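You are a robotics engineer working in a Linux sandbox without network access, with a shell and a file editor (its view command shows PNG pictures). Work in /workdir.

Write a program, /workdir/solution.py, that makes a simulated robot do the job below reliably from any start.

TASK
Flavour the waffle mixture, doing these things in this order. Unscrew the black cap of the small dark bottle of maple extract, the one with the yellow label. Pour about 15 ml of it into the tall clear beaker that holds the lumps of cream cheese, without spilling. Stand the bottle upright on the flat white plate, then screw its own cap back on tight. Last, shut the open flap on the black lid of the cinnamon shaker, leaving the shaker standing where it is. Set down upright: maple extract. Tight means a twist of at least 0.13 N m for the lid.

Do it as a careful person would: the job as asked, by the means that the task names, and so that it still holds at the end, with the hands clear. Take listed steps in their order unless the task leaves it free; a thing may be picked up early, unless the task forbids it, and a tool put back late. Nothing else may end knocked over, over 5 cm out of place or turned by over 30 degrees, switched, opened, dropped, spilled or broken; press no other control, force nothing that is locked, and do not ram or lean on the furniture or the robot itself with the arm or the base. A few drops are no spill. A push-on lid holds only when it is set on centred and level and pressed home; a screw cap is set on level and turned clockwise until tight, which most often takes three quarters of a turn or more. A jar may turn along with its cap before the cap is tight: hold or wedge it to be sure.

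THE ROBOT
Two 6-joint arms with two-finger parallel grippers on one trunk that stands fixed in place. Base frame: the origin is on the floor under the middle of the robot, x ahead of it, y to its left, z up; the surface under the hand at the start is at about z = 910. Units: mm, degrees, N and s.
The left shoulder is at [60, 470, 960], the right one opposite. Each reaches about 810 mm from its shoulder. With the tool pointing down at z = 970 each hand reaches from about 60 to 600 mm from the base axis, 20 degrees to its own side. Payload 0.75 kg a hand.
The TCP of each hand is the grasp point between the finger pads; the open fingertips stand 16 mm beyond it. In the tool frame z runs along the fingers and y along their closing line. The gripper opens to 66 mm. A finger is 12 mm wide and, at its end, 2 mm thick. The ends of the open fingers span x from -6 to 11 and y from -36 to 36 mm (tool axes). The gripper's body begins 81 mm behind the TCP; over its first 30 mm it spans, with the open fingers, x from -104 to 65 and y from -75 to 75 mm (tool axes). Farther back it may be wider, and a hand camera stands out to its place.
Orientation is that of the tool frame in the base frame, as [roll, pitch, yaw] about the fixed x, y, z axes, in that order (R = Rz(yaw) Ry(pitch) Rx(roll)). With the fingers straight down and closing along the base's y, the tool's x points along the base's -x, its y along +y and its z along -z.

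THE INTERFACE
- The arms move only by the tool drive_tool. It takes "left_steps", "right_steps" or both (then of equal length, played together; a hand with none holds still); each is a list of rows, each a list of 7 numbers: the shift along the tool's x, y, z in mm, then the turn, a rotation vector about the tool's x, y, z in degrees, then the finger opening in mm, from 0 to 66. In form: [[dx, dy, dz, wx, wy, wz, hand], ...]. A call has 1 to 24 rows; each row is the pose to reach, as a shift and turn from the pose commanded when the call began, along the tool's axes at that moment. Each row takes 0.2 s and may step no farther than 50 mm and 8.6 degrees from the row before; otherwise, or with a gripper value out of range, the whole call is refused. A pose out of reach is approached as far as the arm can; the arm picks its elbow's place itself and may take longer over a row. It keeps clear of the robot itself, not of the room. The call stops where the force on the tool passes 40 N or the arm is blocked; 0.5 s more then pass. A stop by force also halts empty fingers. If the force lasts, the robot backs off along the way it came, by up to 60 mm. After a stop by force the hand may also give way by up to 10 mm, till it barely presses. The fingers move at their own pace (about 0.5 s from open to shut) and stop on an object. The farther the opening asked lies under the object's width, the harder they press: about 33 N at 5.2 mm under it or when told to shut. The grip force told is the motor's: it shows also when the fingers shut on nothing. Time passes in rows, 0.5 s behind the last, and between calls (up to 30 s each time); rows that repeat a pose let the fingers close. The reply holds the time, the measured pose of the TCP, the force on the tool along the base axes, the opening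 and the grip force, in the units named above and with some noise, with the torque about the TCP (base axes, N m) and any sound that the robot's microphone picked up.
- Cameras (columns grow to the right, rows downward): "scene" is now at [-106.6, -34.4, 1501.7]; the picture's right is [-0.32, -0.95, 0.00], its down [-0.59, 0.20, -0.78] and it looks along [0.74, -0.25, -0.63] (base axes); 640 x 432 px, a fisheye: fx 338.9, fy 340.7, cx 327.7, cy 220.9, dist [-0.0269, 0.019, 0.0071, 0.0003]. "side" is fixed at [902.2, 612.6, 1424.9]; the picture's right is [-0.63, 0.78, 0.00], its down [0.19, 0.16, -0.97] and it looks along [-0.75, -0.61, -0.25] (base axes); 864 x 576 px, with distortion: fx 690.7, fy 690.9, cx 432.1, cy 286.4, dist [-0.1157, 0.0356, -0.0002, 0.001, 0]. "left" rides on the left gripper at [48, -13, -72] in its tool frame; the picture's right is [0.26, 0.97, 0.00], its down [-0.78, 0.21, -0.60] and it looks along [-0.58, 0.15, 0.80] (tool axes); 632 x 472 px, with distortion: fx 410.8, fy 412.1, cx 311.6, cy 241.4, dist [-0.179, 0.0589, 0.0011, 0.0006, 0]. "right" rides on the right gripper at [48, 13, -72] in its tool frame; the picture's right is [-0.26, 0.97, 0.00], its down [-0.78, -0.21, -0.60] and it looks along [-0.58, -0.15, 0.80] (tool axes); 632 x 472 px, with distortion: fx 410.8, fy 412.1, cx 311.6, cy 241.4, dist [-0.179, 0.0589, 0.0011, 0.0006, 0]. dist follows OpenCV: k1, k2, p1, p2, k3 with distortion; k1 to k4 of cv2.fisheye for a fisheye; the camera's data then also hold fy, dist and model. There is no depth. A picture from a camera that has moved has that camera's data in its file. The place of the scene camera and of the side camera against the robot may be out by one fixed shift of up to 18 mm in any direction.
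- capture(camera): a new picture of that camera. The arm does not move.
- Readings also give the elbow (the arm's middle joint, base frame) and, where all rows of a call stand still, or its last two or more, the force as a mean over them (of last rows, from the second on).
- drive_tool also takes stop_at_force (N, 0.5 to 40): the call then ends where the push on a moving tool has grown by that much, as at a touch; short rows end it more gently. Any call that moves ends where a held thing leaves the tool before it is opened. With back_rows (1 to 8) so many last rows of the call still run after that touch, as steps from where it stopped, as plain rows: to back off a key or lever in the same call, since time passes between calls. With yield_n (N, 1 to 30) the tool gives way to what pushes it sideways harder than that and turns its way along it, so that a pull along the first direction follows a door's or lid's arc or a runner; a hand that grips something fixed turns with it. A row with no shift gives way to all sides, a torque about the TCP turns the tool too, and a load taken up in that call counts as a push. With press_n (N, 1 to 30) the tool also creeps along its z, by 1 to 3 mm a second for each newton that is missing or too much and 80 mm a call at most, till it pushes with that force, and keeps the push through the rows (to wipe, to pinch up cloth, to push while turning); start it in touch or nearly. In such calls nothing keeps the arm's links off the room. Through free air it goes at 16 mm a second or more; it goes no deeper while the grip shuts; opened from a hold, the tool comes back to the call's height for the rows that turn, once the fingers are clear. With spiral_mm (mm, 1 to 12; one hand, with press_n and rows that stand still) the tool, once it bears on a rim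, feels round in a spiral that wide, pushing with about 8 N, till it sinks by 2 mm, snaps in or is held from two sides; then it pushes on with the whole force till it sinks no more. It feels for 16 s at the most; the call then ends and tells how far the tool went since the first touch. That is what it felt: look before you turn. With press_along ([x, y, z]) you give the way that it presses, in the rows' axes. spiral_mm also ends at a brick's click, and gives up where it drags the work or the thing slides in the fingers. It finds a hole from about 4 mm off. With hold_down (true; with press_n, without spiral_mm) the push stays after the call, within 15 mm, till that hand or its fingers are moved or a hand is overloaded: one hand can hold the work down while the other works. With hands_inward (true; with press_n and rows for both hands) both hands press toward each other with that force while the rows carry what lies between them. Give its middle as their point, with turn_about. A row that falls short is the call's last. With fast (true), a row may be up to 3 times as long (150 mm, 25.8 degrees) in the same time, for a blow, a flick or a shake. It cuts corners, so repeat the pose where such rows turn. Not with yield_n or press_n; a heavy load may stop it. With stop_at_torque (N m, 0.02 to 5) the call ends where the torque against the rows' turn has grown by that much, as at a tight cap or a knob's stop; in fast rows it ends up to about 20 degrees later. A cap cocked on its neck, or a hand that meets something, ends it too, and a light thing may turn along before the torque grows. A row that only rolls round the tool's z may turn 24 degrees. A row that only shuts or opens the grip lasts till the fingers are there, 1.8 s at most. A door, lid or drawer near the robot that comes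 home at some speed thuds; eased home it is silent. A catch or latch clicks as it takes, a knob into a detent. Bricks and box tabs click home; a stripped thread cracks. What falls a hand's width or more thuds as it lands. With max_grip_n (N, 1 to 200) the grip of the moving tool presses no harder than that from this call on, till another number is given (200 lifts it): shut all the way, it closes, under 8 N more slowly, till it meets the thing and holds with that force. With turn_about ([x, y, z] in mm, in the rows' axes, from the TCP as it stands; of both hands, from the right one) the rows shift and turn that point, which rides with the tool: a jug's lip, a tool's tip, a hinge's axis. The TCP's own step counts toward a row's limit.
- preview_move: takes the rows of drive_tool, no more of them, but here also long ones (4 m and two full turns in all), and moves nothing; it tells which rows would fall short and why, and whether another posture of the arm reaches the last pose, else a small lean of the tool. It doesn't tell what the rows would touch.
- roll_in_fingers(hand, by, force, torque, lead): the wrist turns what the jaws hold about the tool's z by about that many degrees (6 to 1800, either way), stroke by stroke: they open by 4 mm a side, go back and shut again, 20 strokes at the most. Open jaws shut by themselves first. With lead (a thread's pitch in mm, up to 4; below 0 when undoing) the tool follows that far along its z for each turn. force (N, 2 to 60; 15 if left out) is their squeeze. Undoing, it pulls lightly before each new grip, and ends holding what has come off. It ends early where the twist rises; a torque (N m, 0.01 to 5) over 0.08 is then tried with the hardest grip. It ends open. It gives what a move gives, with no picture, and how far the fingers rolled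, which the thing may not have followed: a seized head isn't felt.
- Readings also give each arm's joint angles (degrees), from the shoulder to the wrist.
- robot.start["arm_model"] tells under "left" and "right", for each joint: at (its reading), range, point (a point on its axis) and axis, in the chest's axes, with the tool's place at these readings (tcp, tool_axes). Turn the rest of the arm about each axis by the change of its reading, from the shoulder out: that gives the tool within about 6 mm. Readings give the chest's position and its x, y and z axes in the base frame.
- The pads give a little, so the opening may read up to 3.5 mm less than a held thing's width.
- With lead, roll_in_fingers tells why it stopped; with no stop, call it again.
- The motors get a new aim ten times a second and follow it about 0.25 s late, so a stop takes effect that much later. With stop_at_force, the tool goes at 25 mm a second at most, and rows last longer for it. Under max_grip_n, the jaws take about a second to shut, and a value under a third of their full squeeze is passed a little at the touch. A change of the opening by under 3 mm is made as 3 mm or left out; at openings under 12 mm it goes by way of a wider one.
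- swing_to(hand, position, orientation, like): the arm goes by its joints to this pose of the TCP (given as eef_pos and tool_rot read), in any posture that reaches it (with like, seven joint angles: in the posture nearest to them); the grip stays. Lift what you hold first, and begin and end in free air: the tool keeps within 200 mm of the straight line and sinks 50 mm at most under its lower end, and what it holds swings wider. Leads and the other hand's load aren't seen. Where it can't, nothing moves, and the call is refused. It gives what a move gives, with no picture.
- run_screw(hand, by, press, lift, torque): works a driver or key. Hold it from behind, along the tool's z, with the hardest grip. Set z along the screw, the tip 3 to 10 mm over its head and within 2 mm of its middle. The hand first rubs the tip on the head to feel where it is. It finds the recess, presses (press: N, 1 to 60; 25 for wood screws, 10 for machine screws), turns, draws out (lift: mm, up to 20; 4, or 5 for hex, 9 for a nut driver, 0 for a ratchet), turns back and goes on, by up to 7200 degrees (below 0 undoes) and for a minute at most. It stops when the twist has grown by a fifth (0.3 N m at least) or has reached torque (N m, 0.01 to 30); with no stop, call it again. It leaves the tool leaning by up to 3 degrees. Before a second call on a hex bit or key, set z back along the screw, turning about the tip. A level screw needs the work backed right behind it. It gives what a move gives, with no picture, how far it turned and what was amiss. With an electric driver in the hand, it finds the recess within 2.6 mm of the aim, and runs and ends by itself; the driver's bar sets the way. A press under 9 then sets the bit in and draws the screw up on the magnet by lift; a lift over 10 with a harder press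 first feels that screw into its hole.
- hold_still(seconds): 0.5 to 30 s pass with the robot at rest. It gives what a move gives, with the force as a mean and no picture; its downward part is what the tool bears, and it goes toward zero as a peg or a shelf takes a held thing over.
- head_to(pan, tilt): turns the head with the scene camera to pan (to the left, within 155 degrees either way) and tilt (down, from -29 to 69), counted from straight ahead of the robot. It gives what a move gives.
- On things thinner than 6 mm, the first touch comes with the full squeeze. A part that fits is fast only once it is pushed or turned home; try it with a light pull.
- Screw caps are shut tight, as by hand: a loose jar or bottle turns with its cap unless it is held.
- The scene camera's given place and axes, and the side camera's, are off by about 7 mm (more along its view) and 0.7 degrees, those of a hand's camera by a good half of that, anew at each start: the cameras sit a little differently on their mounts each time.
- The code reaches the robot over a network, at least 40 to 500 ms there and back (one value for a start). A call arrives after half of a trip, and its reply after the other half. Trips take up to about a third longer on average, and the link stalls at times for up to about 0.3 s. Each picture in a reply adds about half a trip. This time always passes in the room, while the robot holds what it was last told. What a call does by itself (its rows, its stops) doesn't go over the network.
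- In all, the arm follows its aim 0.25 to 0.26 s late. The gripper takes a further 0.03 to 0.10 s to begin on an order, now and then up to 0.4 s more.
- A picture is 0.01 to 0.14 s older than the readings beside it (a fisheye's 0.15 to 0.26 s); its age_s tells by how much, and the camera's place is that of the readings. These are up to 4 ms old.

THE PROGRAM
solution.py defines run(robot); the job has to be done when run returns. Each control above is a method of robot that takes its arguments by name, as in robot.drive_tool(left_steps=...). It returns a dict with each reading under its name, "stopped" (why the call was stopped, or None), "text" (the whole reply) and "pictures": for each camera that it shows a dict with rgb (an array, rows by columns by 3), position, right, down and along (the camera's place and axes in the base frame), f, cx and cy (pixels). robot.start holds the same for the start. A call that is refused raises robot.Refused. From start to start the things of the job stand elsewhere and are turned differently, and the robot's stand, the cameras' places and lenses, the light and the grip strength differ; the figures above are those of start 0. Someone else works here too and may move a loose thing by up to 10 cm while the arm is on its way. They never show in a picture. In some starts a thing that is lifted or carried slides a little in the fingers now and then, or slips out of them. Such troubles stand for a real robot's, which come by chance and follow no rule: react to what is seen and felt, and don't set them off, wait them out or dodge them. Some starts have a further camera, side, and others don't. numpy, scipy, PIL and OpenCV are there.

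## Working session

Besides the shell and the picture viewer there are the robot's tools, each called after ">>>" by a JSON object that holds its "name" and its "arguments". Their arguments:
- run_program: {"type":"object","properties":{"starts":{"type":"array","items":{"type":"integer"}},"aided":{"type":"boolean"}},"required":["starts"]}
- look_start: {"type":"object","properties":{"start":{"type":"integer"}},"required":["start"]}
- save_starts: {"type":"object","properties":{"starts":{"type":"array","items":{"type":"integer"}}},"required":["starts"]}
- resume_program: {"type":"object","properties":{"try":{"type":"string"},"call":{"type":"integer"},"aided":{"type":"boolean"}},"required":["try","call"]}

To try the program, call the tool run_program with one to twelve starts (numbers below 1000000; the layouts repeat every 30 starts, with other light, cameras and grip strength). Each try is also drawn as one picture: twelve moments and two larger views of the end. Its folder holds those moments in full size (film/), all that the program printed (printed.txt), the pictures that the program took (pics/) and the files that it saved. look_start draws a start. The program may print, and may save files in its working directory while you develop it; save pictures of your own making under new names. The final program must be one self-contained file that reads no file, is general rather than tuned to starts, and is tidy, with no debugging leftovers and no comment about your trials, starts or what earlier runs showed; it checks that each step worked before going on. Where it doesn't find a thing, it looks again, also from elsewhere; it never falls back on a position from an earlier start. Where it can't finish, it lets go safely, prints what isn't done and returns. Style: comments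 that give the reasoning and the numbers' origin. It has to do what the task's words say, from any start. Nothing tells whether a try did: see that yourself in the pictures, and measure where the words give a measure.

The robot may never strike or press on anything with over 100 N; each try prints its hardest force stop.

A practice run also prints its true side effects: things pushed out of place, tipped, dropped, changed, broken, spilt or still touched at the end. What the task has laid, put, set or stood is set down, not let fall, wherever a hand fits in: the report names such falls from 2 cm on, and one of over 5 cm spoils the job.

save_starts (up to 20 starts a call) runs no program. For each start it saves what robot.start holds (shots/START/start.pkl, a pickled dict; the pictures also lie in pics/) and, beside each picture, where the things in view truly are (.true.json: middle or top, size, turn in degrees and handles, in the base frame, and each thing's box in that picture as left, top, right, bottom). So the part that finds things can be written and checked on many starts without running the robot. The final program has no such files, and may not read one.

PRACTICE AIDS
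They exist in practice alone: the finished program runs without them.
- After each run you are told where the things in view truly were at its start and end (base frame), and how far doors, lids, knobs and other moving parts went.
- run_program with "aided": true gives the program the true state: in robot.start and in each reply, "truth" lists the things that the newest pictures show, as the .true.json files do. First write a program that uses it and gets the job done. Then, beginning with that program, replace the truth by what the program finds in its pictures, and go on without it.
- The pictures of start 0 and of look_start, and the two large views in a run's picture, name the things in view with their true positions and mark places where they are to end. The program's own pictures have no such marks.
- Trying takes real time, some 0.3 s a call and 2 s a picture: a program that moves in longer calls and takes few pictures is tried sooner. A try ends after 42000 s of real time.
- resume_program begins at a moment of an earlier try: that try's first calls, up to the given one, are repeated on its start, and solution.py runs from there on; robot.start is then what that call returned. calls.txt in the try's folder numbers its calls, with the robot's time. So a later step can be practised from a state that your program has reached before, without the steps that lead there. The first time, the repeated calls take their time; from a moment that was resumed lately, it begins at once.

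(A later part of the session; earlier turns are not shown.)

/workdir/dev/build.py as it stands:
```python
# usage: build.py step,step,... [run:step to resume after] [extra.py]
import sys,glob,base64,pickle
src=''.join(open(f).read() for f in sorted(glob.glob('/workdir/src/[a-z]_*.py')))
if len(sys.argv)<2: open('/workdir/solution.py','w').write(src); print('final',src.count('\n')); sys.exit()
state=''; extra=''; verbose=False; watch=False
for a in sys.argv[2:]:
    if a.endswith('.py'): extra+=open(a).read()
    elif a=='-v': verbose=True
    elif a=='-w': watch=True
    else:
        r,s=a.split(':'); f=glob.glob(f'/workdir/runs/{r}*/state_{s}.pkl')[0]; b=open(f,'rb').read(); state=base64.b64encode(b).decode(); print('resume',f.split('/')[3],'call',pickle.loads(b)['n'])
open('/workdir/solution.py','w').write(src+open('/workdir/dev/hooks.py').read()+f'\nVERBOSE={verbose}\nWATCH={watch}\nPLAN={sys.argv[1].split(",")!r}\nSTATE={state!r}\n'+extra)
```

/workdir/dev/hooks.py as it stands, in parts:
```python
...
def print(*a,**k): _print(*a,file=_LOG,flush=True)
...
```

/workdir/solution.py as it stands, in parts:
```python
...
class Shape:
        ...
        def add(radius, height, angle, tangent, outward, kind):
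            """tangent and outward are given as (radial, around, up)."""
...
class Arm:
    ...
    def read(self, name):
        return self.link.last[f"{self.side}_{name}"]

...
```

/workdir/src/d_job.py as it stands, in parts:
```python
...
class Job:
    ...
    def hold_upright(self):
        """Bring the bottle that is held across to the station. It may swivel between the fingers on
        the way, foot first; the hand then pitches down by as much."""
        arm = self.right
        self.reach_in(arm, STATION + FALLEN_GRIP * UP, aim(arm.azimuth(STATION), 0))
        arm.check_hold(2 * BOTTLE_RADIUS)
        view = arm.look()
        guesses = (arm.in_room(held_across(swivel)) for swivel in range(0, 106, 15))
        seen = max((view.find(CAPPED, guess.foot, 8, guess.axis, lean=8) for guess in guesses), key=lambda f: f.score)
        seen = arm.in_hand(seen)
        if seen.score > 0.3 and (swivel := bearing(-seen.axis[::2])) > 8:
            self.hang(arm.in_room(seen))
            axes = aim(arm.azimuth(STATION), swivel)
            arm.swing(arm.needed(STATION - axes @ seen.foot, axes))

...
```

View /workdir/runs/089_start39/film.png

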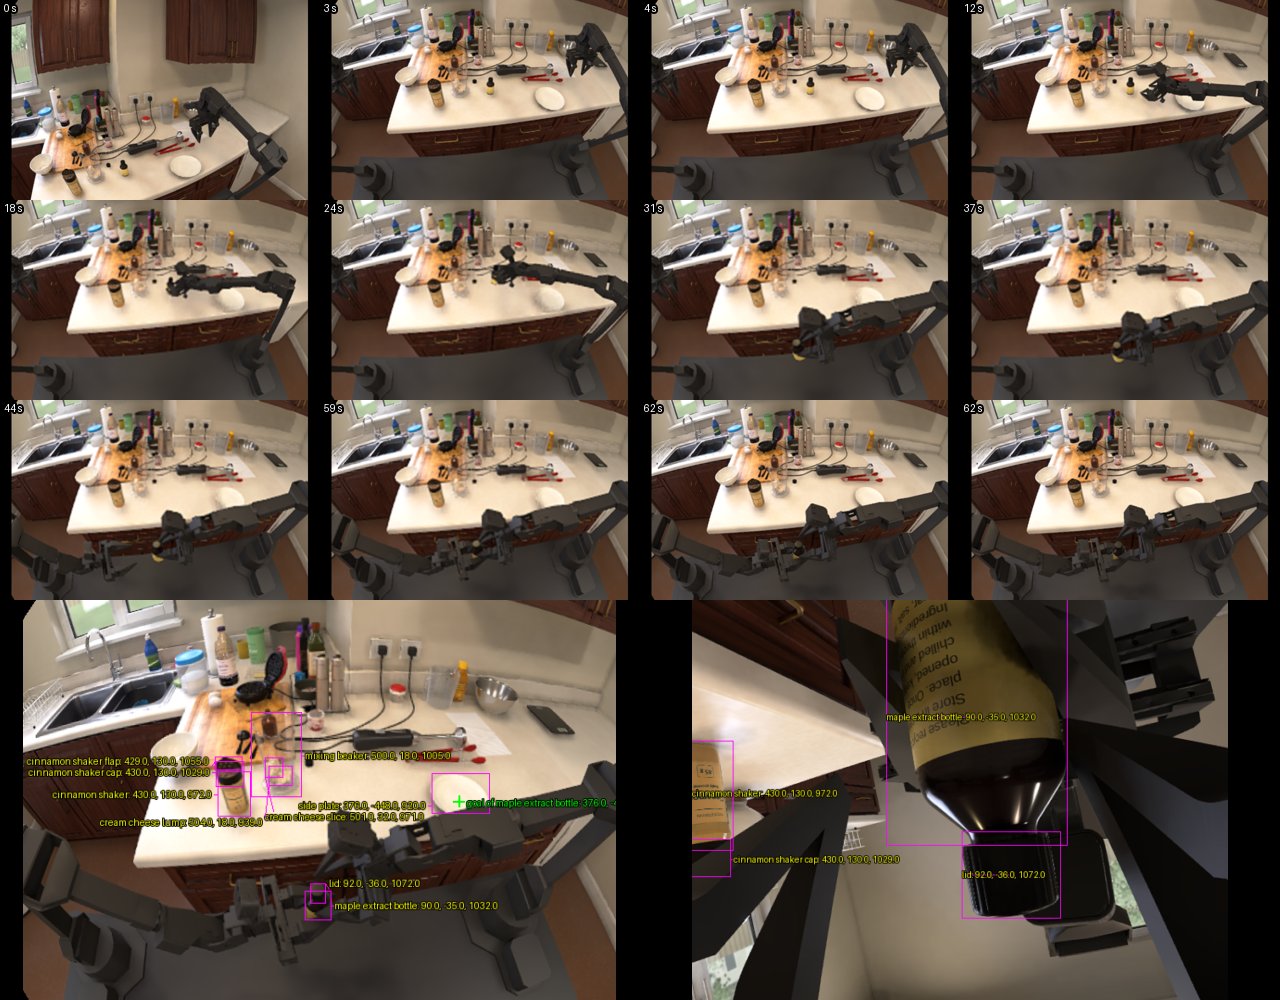

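```bash
cd /workdir; grep -E "fingers (0|66) " runs/089_*/log.txt | grep -E "left|fingers 66" | cut -c1-200 | head -20; ls runs/089_start39/pics | grep png | tail -8; python3 - <<'E'
from PIL import Image
import glob
fs=sorted(glob.glob('runs/089_start39/pics/*.png'))[-3:]
ims=[Image.open(f).convert('RGB') for f in fs]
W=sum(i.width for i in ims);H=max(i.height for i in ims)
m=Image.new('RGB',(W,H));x=0
for i in ims: m.paste(i,(x,0));x+=i.width
m.save('m1.png');print(fs)
E
```

```text
runs/089_start35/log.txt:   fingers 0 34 left [ 123.3  -38.1 1006.6] q [ 81.8  12.3 128.4  -3.5 -50.1   4.4] lead [-0.  -1.7 -0.1  0.1  0.2  0.1] gap 36.4 F [-0.7, -8.6, 0.5] T 0.15
runs/089_start35/log.txt:   fingers 66 35 right [ 110.2  -45.8 1043.5] q [83.2 -1.9 98.6 -0.  59.7 -0. ] lead [ 0.1 -0.4 -0.6  0.  -0.2 -0.1] gap 66.0 F [-1.1, -11.7, -8.1] T 0.01
runs/089_start35/log.txt:   fingers 66 40 right [ 114.8  -39.3 1139.7] q [ 82.6  20.2  46.6   0.4 113.4  89.8] lead [ 0.2  0.1 -1.6 -0.2  0.5  0. ] gap 66.0 F [-0.1, -10.2, -5.5] T 0.03
runs/089_start36/log.txt:   fingers 0 35 left [ 127.3  -34.8 1011. ] q [ 81.2  11.8 128.9  -4.  -51.3   3.9] lead [ 0.  -1.9 -0.1  0.1 -0.5 -0.2] gap 36.0 F [-0.2, -7.2, 0.2] T 0.17
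runs/089_start36/log.txt:   fingers 66 36 right [ 109.9  -41.6 1044.4] q [83.3  8.  83.3  0.1 79.8 -0.3] lead [ 0.1 -0.4 -0.6 -0.1  0.2  0.3] gap 65.5 F [-0.4, -4.6, -2.1] T 0.0
runs/089_start36/log.txt:   fingers 66 41 right [ 114.6  -38.3 1143.9] q [ 82.7  20.4  45.4   0.1 113.8  89.7] lead [ 0.1 -0.3 -0.6  0.1  0.3  0.3] gap 65.5 F [-2.2, -22.2, -15.5] T 0.09
runs/089_start39/log.txt:   fingers 0 37 left [ 91.2 -58.8 997.5] q [ 88.1  15.8 124.6   5.1 -49.3  -4.7] lead [-0.1 -2.   0.1 -0.4 -0.5  0.3] gap 33.0 F [1.1, -9.4, -5.8] T 0.12
runs/089_start39/log.txt:   fingers 66 38 right [ 113.9  -47.  1042.2] q [ 83.  -13.  120.9  -1.5  23.3   0.5] lead [ 0.6 -1.4 -0.4  1.  -0.1 -0. ] gap 65.5 F [5.4, 3.9, -2.6] T -0.08
runs/089_start44/log.txt:   fingers 0 35 left [ 111.5  -30.6 1014.2] q [ 84.1  13.1 130.4  -0.1 -58.2   0.1] lead [ 0.2 -1.8  0.2 -0.  -0.1  0. ] gap 36.4 F [3.2, -12.3, -1.7] T -0.09
runs/089_start44/log.txt:   fingers 66 36 right [ 108.6  -45.4 1034.9] q [ 83.5  -8.1 111.6  -0.3  40.    0.2] lead [-0.1 -1.4 -0.6  0.2  0.  -0.1] gap 65.9 F [1.1, 2.8, -5.2] T -0.03
runs/089_start44/log.txt:   fingers 66 41 right [ 108.9  -34.8 1129.8] q [ 83.4  20.4  48.3   0.6 111.9  89.5] lead [ 0.  -0.3 -0.6  0.2 -0.1  0.4] gap 65.9 F [-1.4, -21.3, -13.9] T 0.06
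runs/089_start46/log.txt:   fingers 0 37 left [ 124.4  -43.  1009. ] q [ 81.9  13.6 127.3  -3.1 -52.1   6. ] lead [-0.1 -0.4  0.1 -0.5  0.1  0.2] gap 36.5 F [2.1, -2.0, 2.0] T -0.23
runs/089_start46/log.txt:   fingers 66 38 right [ 109.2  -45.3 1031.6] q [ 83.3 -13.8 133.8  -1.9  -5.2   1.8] lead [ 0.1 -1.4 -0.5  2.8 -0.3 -2.7] gap 65.9 F [2.6, 6.1, -8.0] T 0.07
runs/089_start46/log.txt:   fingers 66 43 right [ 109.   -35.6 1130.1] q [ 83.6  19.9  48.9   0.1 111.4  89.6] lead [ 0.1  0.3 -1.9 -0.1  0.6  0. ] gap 65.9 F [-1.6, -22.0, -14.2] T 0.06
022_right.png
028_right.png
034_left.png
036_left.png
039_left.png
048_scene.png
049_left.png
050_right.png
['runs/089_start39/pics/048_scene.png', 'runs/089_start39/pics/049_left.png', 'runs/089_start39/pics/050_right.png']
```

View /workdir/m1.png

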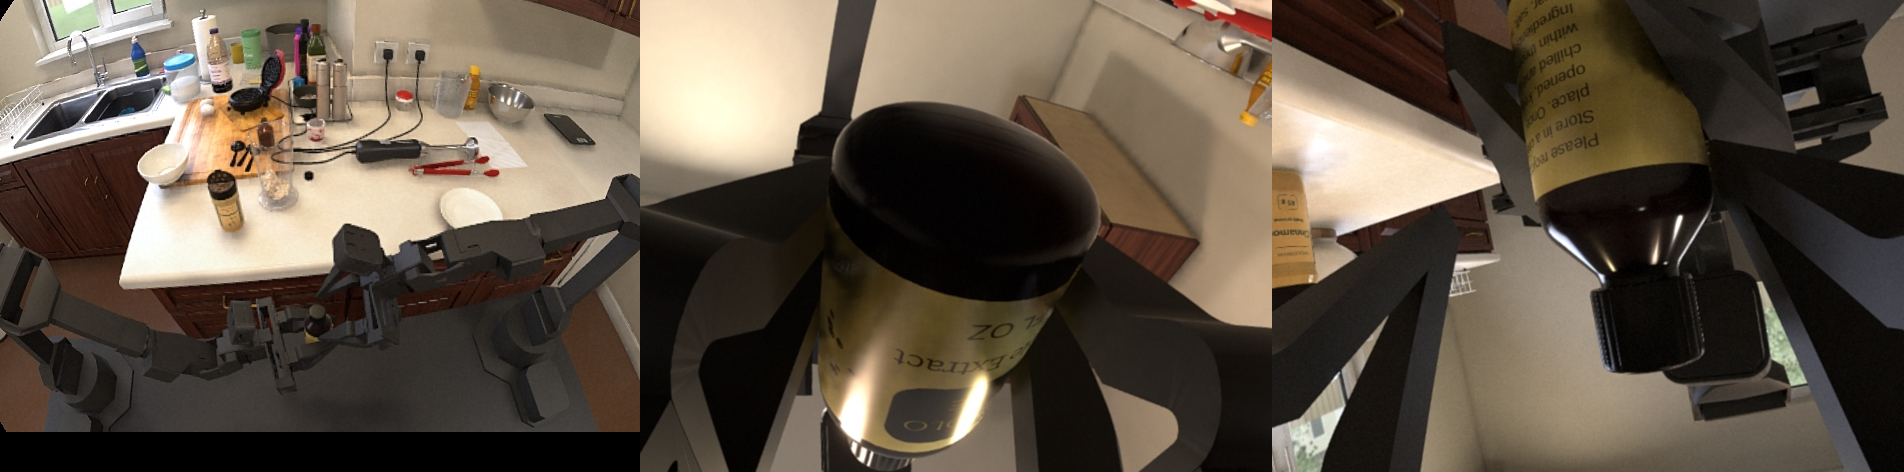

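```bash
cd /workdir; for f in runs/089_*/log.txt runs/087_*/log.txt; do echo $f; grep -B8 -m1 UPRIGHT $f | grep CAPPED | awk '{printf "%s ", $5} END{print ""}'; done; sed -n 60,316p src/d_job.py
```

```text
runs/089_start35/log.txt
0.18 0.15 0.24 0.34 0.60 0.37 0.26 0.28 
runs/089_start36/log.txt
0.13 0.16 0.14 0.20 0.23 0.49 0.32 0.25 
runs/089_start39/log.txt
0.34 0.40 0.68 0.68 0.32 0.30 0.26 0.23 
runs/089_start44/log.txt
0.25 0.43 0.55 0.64 0.47 0.27 0.23 0.27 
runs/089_start46/log.txt
0.36 0.68 0.68 0.35 0.22 0.17 0.14 0.12 
runs/087_start162/log.txt
0.62 0.60 0.42 0.21 0.23 0.20 0.19 0.22 
        self.bias = np.zeros(3)  # from there to where the right hand finds it
        self.spot = None  # a bare place on the counter
        self.hanging = self.held = None  # the load of the right and of the left hand, in its tool's axes
        self.cap = self.stood = None  # where the cap and the open bottle were set down
        self.cap_error = 0.0  # by how much the camera misjudges the cap's depth in the fingers
        self.station = None  # both arms' joints as the cap came off

    # ---- finding things

    def place(self, name):
        return self.seen[name] + self.bias

    def sight(self, view, name, sure=False, anywhere=False):
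        """Note where a thing shows in a scene picture: near its last place, if it has one. Where a
        hand may be hiding it, only a sure sighting counts."""
        shape, least = THINGS[name]

        def allowed(feet):
            """Within the arms' reach; this leaves out the white bowl and the bottles by the wall."""
            by_right_hand = np.linalg.norm((feet - self.right.shoulder)[..., :2], axis=-1) < 640
            ahead = np.linalg.norm(feet[..., :2], axis=-1) < 760
            return (feet[..., 0] > 200) & (by_right_hand | (ahead & (name != "plate")))

        region = (self.seen[name], MOVED) if name in self.seen and not anywhere else ([450, -180, COUNTER], 680)
        found = view.find(shape, *region, lean=0.5, rise=0, allowed=allowed)
        if name == "bottle" and found.score < least and not sure:  # before something black, only its label shows
            found, least = view.find(LABELLED, *region, lean=0.5, rise=0, allowed=allowed), 0.66
        if in_sight := found.score > (0.6 if sure else least) and allowed(found.foot):
            self.seen[name] = at_height(found.foot, COUNTER)
        return in_sight

    def survey(self, *needed):
        """Look for all things; for those needed, again with the head turned if they don't show."""
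        view = self.link.look("scene")
        missing = [name for name in THINGS if not self.sight(view, name, name not in needed) and name in needed]
        for pan, tilt in ((20, 5), (-20, -8), (0, 0)) if missing else ():
            self.turn_head(pan, tilt)
            other = self.link.look("scene")
            missing = [name for name in missing if not self.sight(other, name, anywhere=True)]
        if missing:
            raise Trouble(f"cannot find the {missing[0]}")
        return view

    def turn_head(self, pan, tilt):
        self.link.call("head_to", pan=HEAD[0] + pan, tilt=HEAD[1] + tilt)
        self.link.call("hold_still", seconds=0.5)  # its pictures are up to 0.26 s old

    def tall_things(self):
        return [(*self.place("beaker")[:2], BEAKER_RADIUS, COUNTER + BEAKER_HEIGHT),
                (*self.place("shaker")[:2], SHAKER_RADIUS, COUNTER + SHAKER_HEIGHT + FLAP_LENGTH),
                *([] if self.stood is None else capped_at(self.stood))]

    def travel(self, arm, tcp, axes, near=None, also=(), **how):
        arm.travel(arm.needed(tcp, axes, near), [CLUTTER, *self.tall_things(), *also], **how)

    def go_home(self, arm, also=()):
        arm.travel(self.home[arm], [CLUTTER, *self.tall_things(), *also])

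    def bare_spot(self, view):
        """The place in easy reach of the right hand with the most plain, pale counter round it.
        The spot chosen before stays while it has room for the open fingers."""
        x, y = np.meshgrid(np.arange(150, 700, 4.0), np.arange(-850, -50, 4.0))
        grid = np.stack([x, y, np.full_like(x, COUNTER)], -1)
        light = np.nan_to_num(view.at(view.light, grid - self.bias))
        plain = (light > 0.5) & (cv2.morphologyEx(light, cv2.MORPH_GRADIENT, np.ones((3, 3))) < 0.07)
        room = 4 * cv2.distanceTransform(np.pad(plain, 1).astype(np.uint8), cv2.DIST_L2, 5)[1:-1, 1:-1]
        # The rolling gripper sweeps 128 mm; it has to miss the beaker and a bottle on the plate.
        for name, berth in (("plate", 130), ("beaker", 170), ("shaker", 140)):
            room = np.minimum(room, np.linalg.norm(grid - self.place(name), axis=-1) - berth)
        if self.spot is None or room.flat[np.argmin(np.linalg.norm(grid - self.spot, axis=-1))] < 35:
            reach = np.linalg.norm((grid - self.right.shoulder)[..., :2], axis=-1)
            remote = np.abs(reach - 380) + 0.3 * np.linalg.norm(grid - self.place("plate"), axis=-1)
            worth = np.where((reach > 320) & (reach < 485), np.minimum(room, 80) - 0.05 * remote, 0)
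            if worth.max() < 20:
                raise Trouble("no bare place on the counter")
            self.spot = grid.reshape(-1, 3)[np.argmax(worth)]
        return self.spot

    # ---- the bottle in the right hand

    def down(self, point, roll=0.0):
        return aim(self.right.azimuth(point), 90, roll)

    def grasp_poses(self, foot, way):
        """For a way (pitch, swerve, roll, grip): the tool's axes, and two places to look from, on
        the camera's side, the grasp, and the lift, which draws in from the end of the reach. The
        middle of the pads, 8 mm beyond the TCP, meets the same height at any pitch."""
        pitch, swerve, roll, grip = way
        axes, inward = aim(self.right.azimuth(foot) + swerve, pitch, roll), flat(self.right.shoulder - foot)
        grasp = foot + UP * (grip - 8) - 8 * axes[:, 2]
        lifted = grasp + UP * (CARRY - COUNTER) + unit(inward) * np.clip(norm(inward) - 470, 0, 30)
        return axes, [grasp + axes @ [30, 0, -95], grasp + axes @ [10, 0, -45], grasp, lifted]

    def room_for(self, foot, way):
        """The least clearance in the poses of a grasp, if all of them are well within reach."""
        arm = self.right
        axes, places = self.grasp_poses(foot, way)
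        postures = [arm.posture(tcp, axes, self.home[arm]) for tcp in places]
        if any(joints is None or joints[2] < 36 or joints[4] < 15 for joints in postures):
            return -math.inf
        return arm.clearance(np.array(postures), self.tall_things()).min()

    def choose_grasp(self, foot, before):
        """Straight down and by the body if it can be; else pitched, turned or by the cap, as little
        as reach and room ask. Each drawback counts as so many mm of room."""
        ways = [(90, 0, roll, grip) for grip in (CARRY_GRIP, TOP_GRIP) for roll in range(-135, 136, 45)]
        # Set down any flatter than this, the body grip would straighten the wrist.
        ways += [(pitch, swerve, 0, grip) for grip, flattest in ((CARRY_GRIP, 50), (TOP_GRIP, 40))
                 for pitch in (75, 62, flattest) for swerve in range(-60, 61, 15)]
        best = (-math.inf, 0, None)
        for way in ways:
            pitch, swerve, roll, grip = way
            worth = 4 * (way == before) - (90 - pitch) / 5 - abs(swerve) / 15 - abs(roll) / 45 - 15 * (grip == TOP_GRIP)
            if worth + 35 > best[0] and (room := self.room_for(foot, way)) > 5:
                best = max(best, (worth + min(room, 35), room, way))
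        if not best[2]:
            raise Trouble("no room or reach to take the bottle")
        return best[2]

    def see_standing(self, foot, reach, rise):
        found = self.right.look().find(CAPPED, foot, reach, rise=rise)
        if found.score < 0.15:
            raise Lost("the bottle is not where it was seen")
        return self.right.plumb(found)

    def close_in(self):
        """Bring the open fingers round the bottle, looking before each step. Gives the bottle and
        the way to take it."""
        arm, foot = self.right, self.place("bottle")
        way = self.choose_grasp(foot, None)
        for _ in range(5):
            axes, places = self.grasp_poses(foot, way)
            self.travel(arm, places[0], axes, self.home[arm], capped_at(foot))
            before = self.seen["bottle"], foot, way
            in_sight = self.sight(self.link.look("scene"), "bottle")
            if norm(self.seen["bottle"] - before[0]) > 15:
                foot = self.place("bottle")
                way = self.choose_grasp(foot, way)
                continue
            found = self.see_standing(foot, 50, 20)
            foot = at_height(found.foot, COUNTER)
            if not in_sight and norm(foot - before[1]) > 20:  # it may have been moved behind the hand
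                self.go_home(arm, capped_at(foot))
                self.survey("bottle")
            self.bias = foot - self.seen["bottle"]  # the cameras' difference holds for all things
            way = self.choose_grasp(foot, way)
            if norm(foot - before[1]) < 15 and way == before[2]:
                break
        else:
            raise Lost("the bottle's place keeps changing")
        for step, within in ((1, 3), (2, 1.5), (2, 1.5)):
            axes, places = self.grasp_poses(found.foot, way)
            if norm(places[step] - arm.tcp) < 2.5:
                break
            arm.go(places[step], axes, within, speed=80)
            found = self.see_standing(found.foot, 12, 12)
        if norm(flat(found.foot - self.place("bottle"))) < 20:
            self.bias = flat(found.foot - self.seen["bottle"])
        return found, way

    def see_bottle(self, shape, bottle, standing):
        """The bottle between the open right fingers, within 20 mm of where it is thought to be."""
        for _ in range(2):
            found = self.right.look().find(shape, bottle.foot, 20, bottle.axis, lean=5, rise=18)
            if found.score > 0.2:
                return self.right.plumb(found) if standing else found
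        raise Trouble("the bottle is not between the right hand's fingers")

    def centre_on(self, shape, bottle, grip, standing=False):
        """Bring the TCP onto the bottle's axis, so far over its foot, and the tool in line with it."""
        arm = self.right
        for moves_left in (3, 2, 1, 0):
            bottle = self.see_bottle(shape, bottle, standing)
            seen = arm.in_hand(bottle)
            miss = seen.point(grip)
            if not moves_left or (norm(miss[:2]) < 1.7 and abs(miss[2]) < 2.5 and norm(seen.axis[:2]) < 0.035):
                return bottle
            arm.descend(bottle.point(grip), between(arm.axes[:, 2], -bottle.axis) @ arm.axes, within=1.2, speed=40)

    def pick_bottle(self):
        """Gives the way that the bottle was taken."""
        arm = self.right
        self.seen.pop("bottle", None)  # the hand itself may have moved it
        self.survey("bottle")
        found, way = self.close_in()
        axes, (_, _, grasp, lifted) = self.grasp_poses(found.foot, way)
        width = CAP_WIDTH if way[3] == TOP_GRIP else 2 * BOTTLE_RADIUS
        arm.set_fingers(0)
        arm.check_hold(width)
        self.hang(found)
        arm.go(arm.tcp + 20 * UP + 5 * unit(flat(found.foot - self.place("beaker"))), axes, within=10, speed=50)
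        arm.go(lifted, axes, within=10, speed=80)
        if arm.holds(width) and self.look_at_load() < 6:
            return way
        if arm.gap > CAP_WIDTH / 2:  # it hangs too low to be carried, so it goes back
            arm.go(grasp + 65 * UP, axes, speed=80)
            arm.lower(80)
        raise Lost("the bottle has slid in the fingers")

    def look_at_load(self):
        """Notes how the bottle hangs in the right hand now, and tells how far it has slid."""
        believed = self.right.in_room(self.hanging)
        seen = self.right.look().find(LABELLED, believed.point(-10), 10, believed.axis, lean=4, rise=20)
        if seen.score < 0.3:
            return 0.0
        self.hang(seen)
        return (believed.foot - seen.foot) @ believed.axis

    def start_over(self):
        """Open the right hand and take it out of the scene camera's way."""
        arm = self.right
        arm.set_fingers(OPEN)
        floor = STATION[2] if norm(flat(arm.tcp - STATION)) < 60 else COUNTER
        if (low := floor + CAPPED_HEIGHT + 40 - arm.tcp[2]) > 0:
            self.withdraw(np.clip(low, 45, 90))
        self.go_home(arm)

    def hang(self, bottle):
        self.hanging = self.right.in_hand(bottle)
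        self.right.load = [(*self.hanging.point(height), 24) for height in (18, 48)]

    def hang_cap(self, below):
        self.hanging, self.right.load = Found(below * UP, -UP, 1.0), [(0, 0, 8, 14)]

    def set_down(self, spot, look_again, pitch=90, swerve=0):
        """Stand what the right hand holds on a spot, which look_again() tells anew from above it."""
        arm = self.right

        def pose(height):
            axes = aim(arm.azimuth(spot) + swerve, pitch) @ between(self.hanging.axis, -UP)
            return spot + UP * height - axes @ self.hanging.foot, axes

        for _ in range(4):
            height = next((h for h in range(90, 40, -10) if arm.reaches(*pose(h))), 40)
            self.travel(arm, *arm.leaning(*pose(height)), speed=120)
            spot, before = look_again(), spot
            if norm(spot - before) < 30:
                break
        else:
            raise Trouble("the place to set down on keeps changing")
        # The hand is truly up to 12 mm lower than it reads, and the load may have slid down.
        arm.go(*pose(28), speed=80)
        if not arm.lower(48):
            raise Trouble("found no ground to set down on")
        stood = arm.in_room(self.hanging).foot
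        arm.set_fingers(OPEN)
        return stood

    def set_aside(self, **slant):
        return self.set_down(self.spot, lambda: self.bare_spot(self.survey()), **slant)

    def withdraw(self, distance):
        arm = self.right
        arm.go(*arm.leaning(arm.tcp - distance * arm.axes[:, 2], arm.axes), within=10, speed=80)

    def see_fallen(self, near):
        """The bottle on its side, or None. From afar a standing one looks half like it."""
```

```bash
cd /workdir; sed -i 's/if seen.score > 0.3 and (swivel/if seen.score > 0.4 and (swivel/' src/d_job.py; python3 dev/build.py; awk 'length>120{print FILENAME": "FNR}' solution.py; python3 -m pyflakes solution.py 2>&1 | head; python3 - <<'E'
import ast,re
s=open('/workdir/solution.py').read()
t=ast.parse(s)
names=set()
for n in ast.walk(t):
    if isinstance(n,(ast.FunctionDef,ast.ClassDef)): names.add(n.name)
for n in t.body:
    if isinstance(n,ast.Assign):
        for x in ast.walk(n.targets[0]):
            if isinstance(x,ast.Name): names.add(x.id)
print([n for n in names if len(re.findall(r'\b'+n+r'\b',s))<2])
E
grep -n -i -E "truth|open\(|start [0-9]|trial|debug|earlier run|print\(" solution.py; mkdir -p src_bak_1900; cp src/*.py src_bak_1900/
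```

```text
final 1849
python3.13: No module named pyflakes
[]
1840:            print(f"Not done: {name}: {trouble}.")
1844:                print(f"Not done: {name}.")
1848:                print(f"The hands stay as they are, rather than drop anything: {trouble}.")
```

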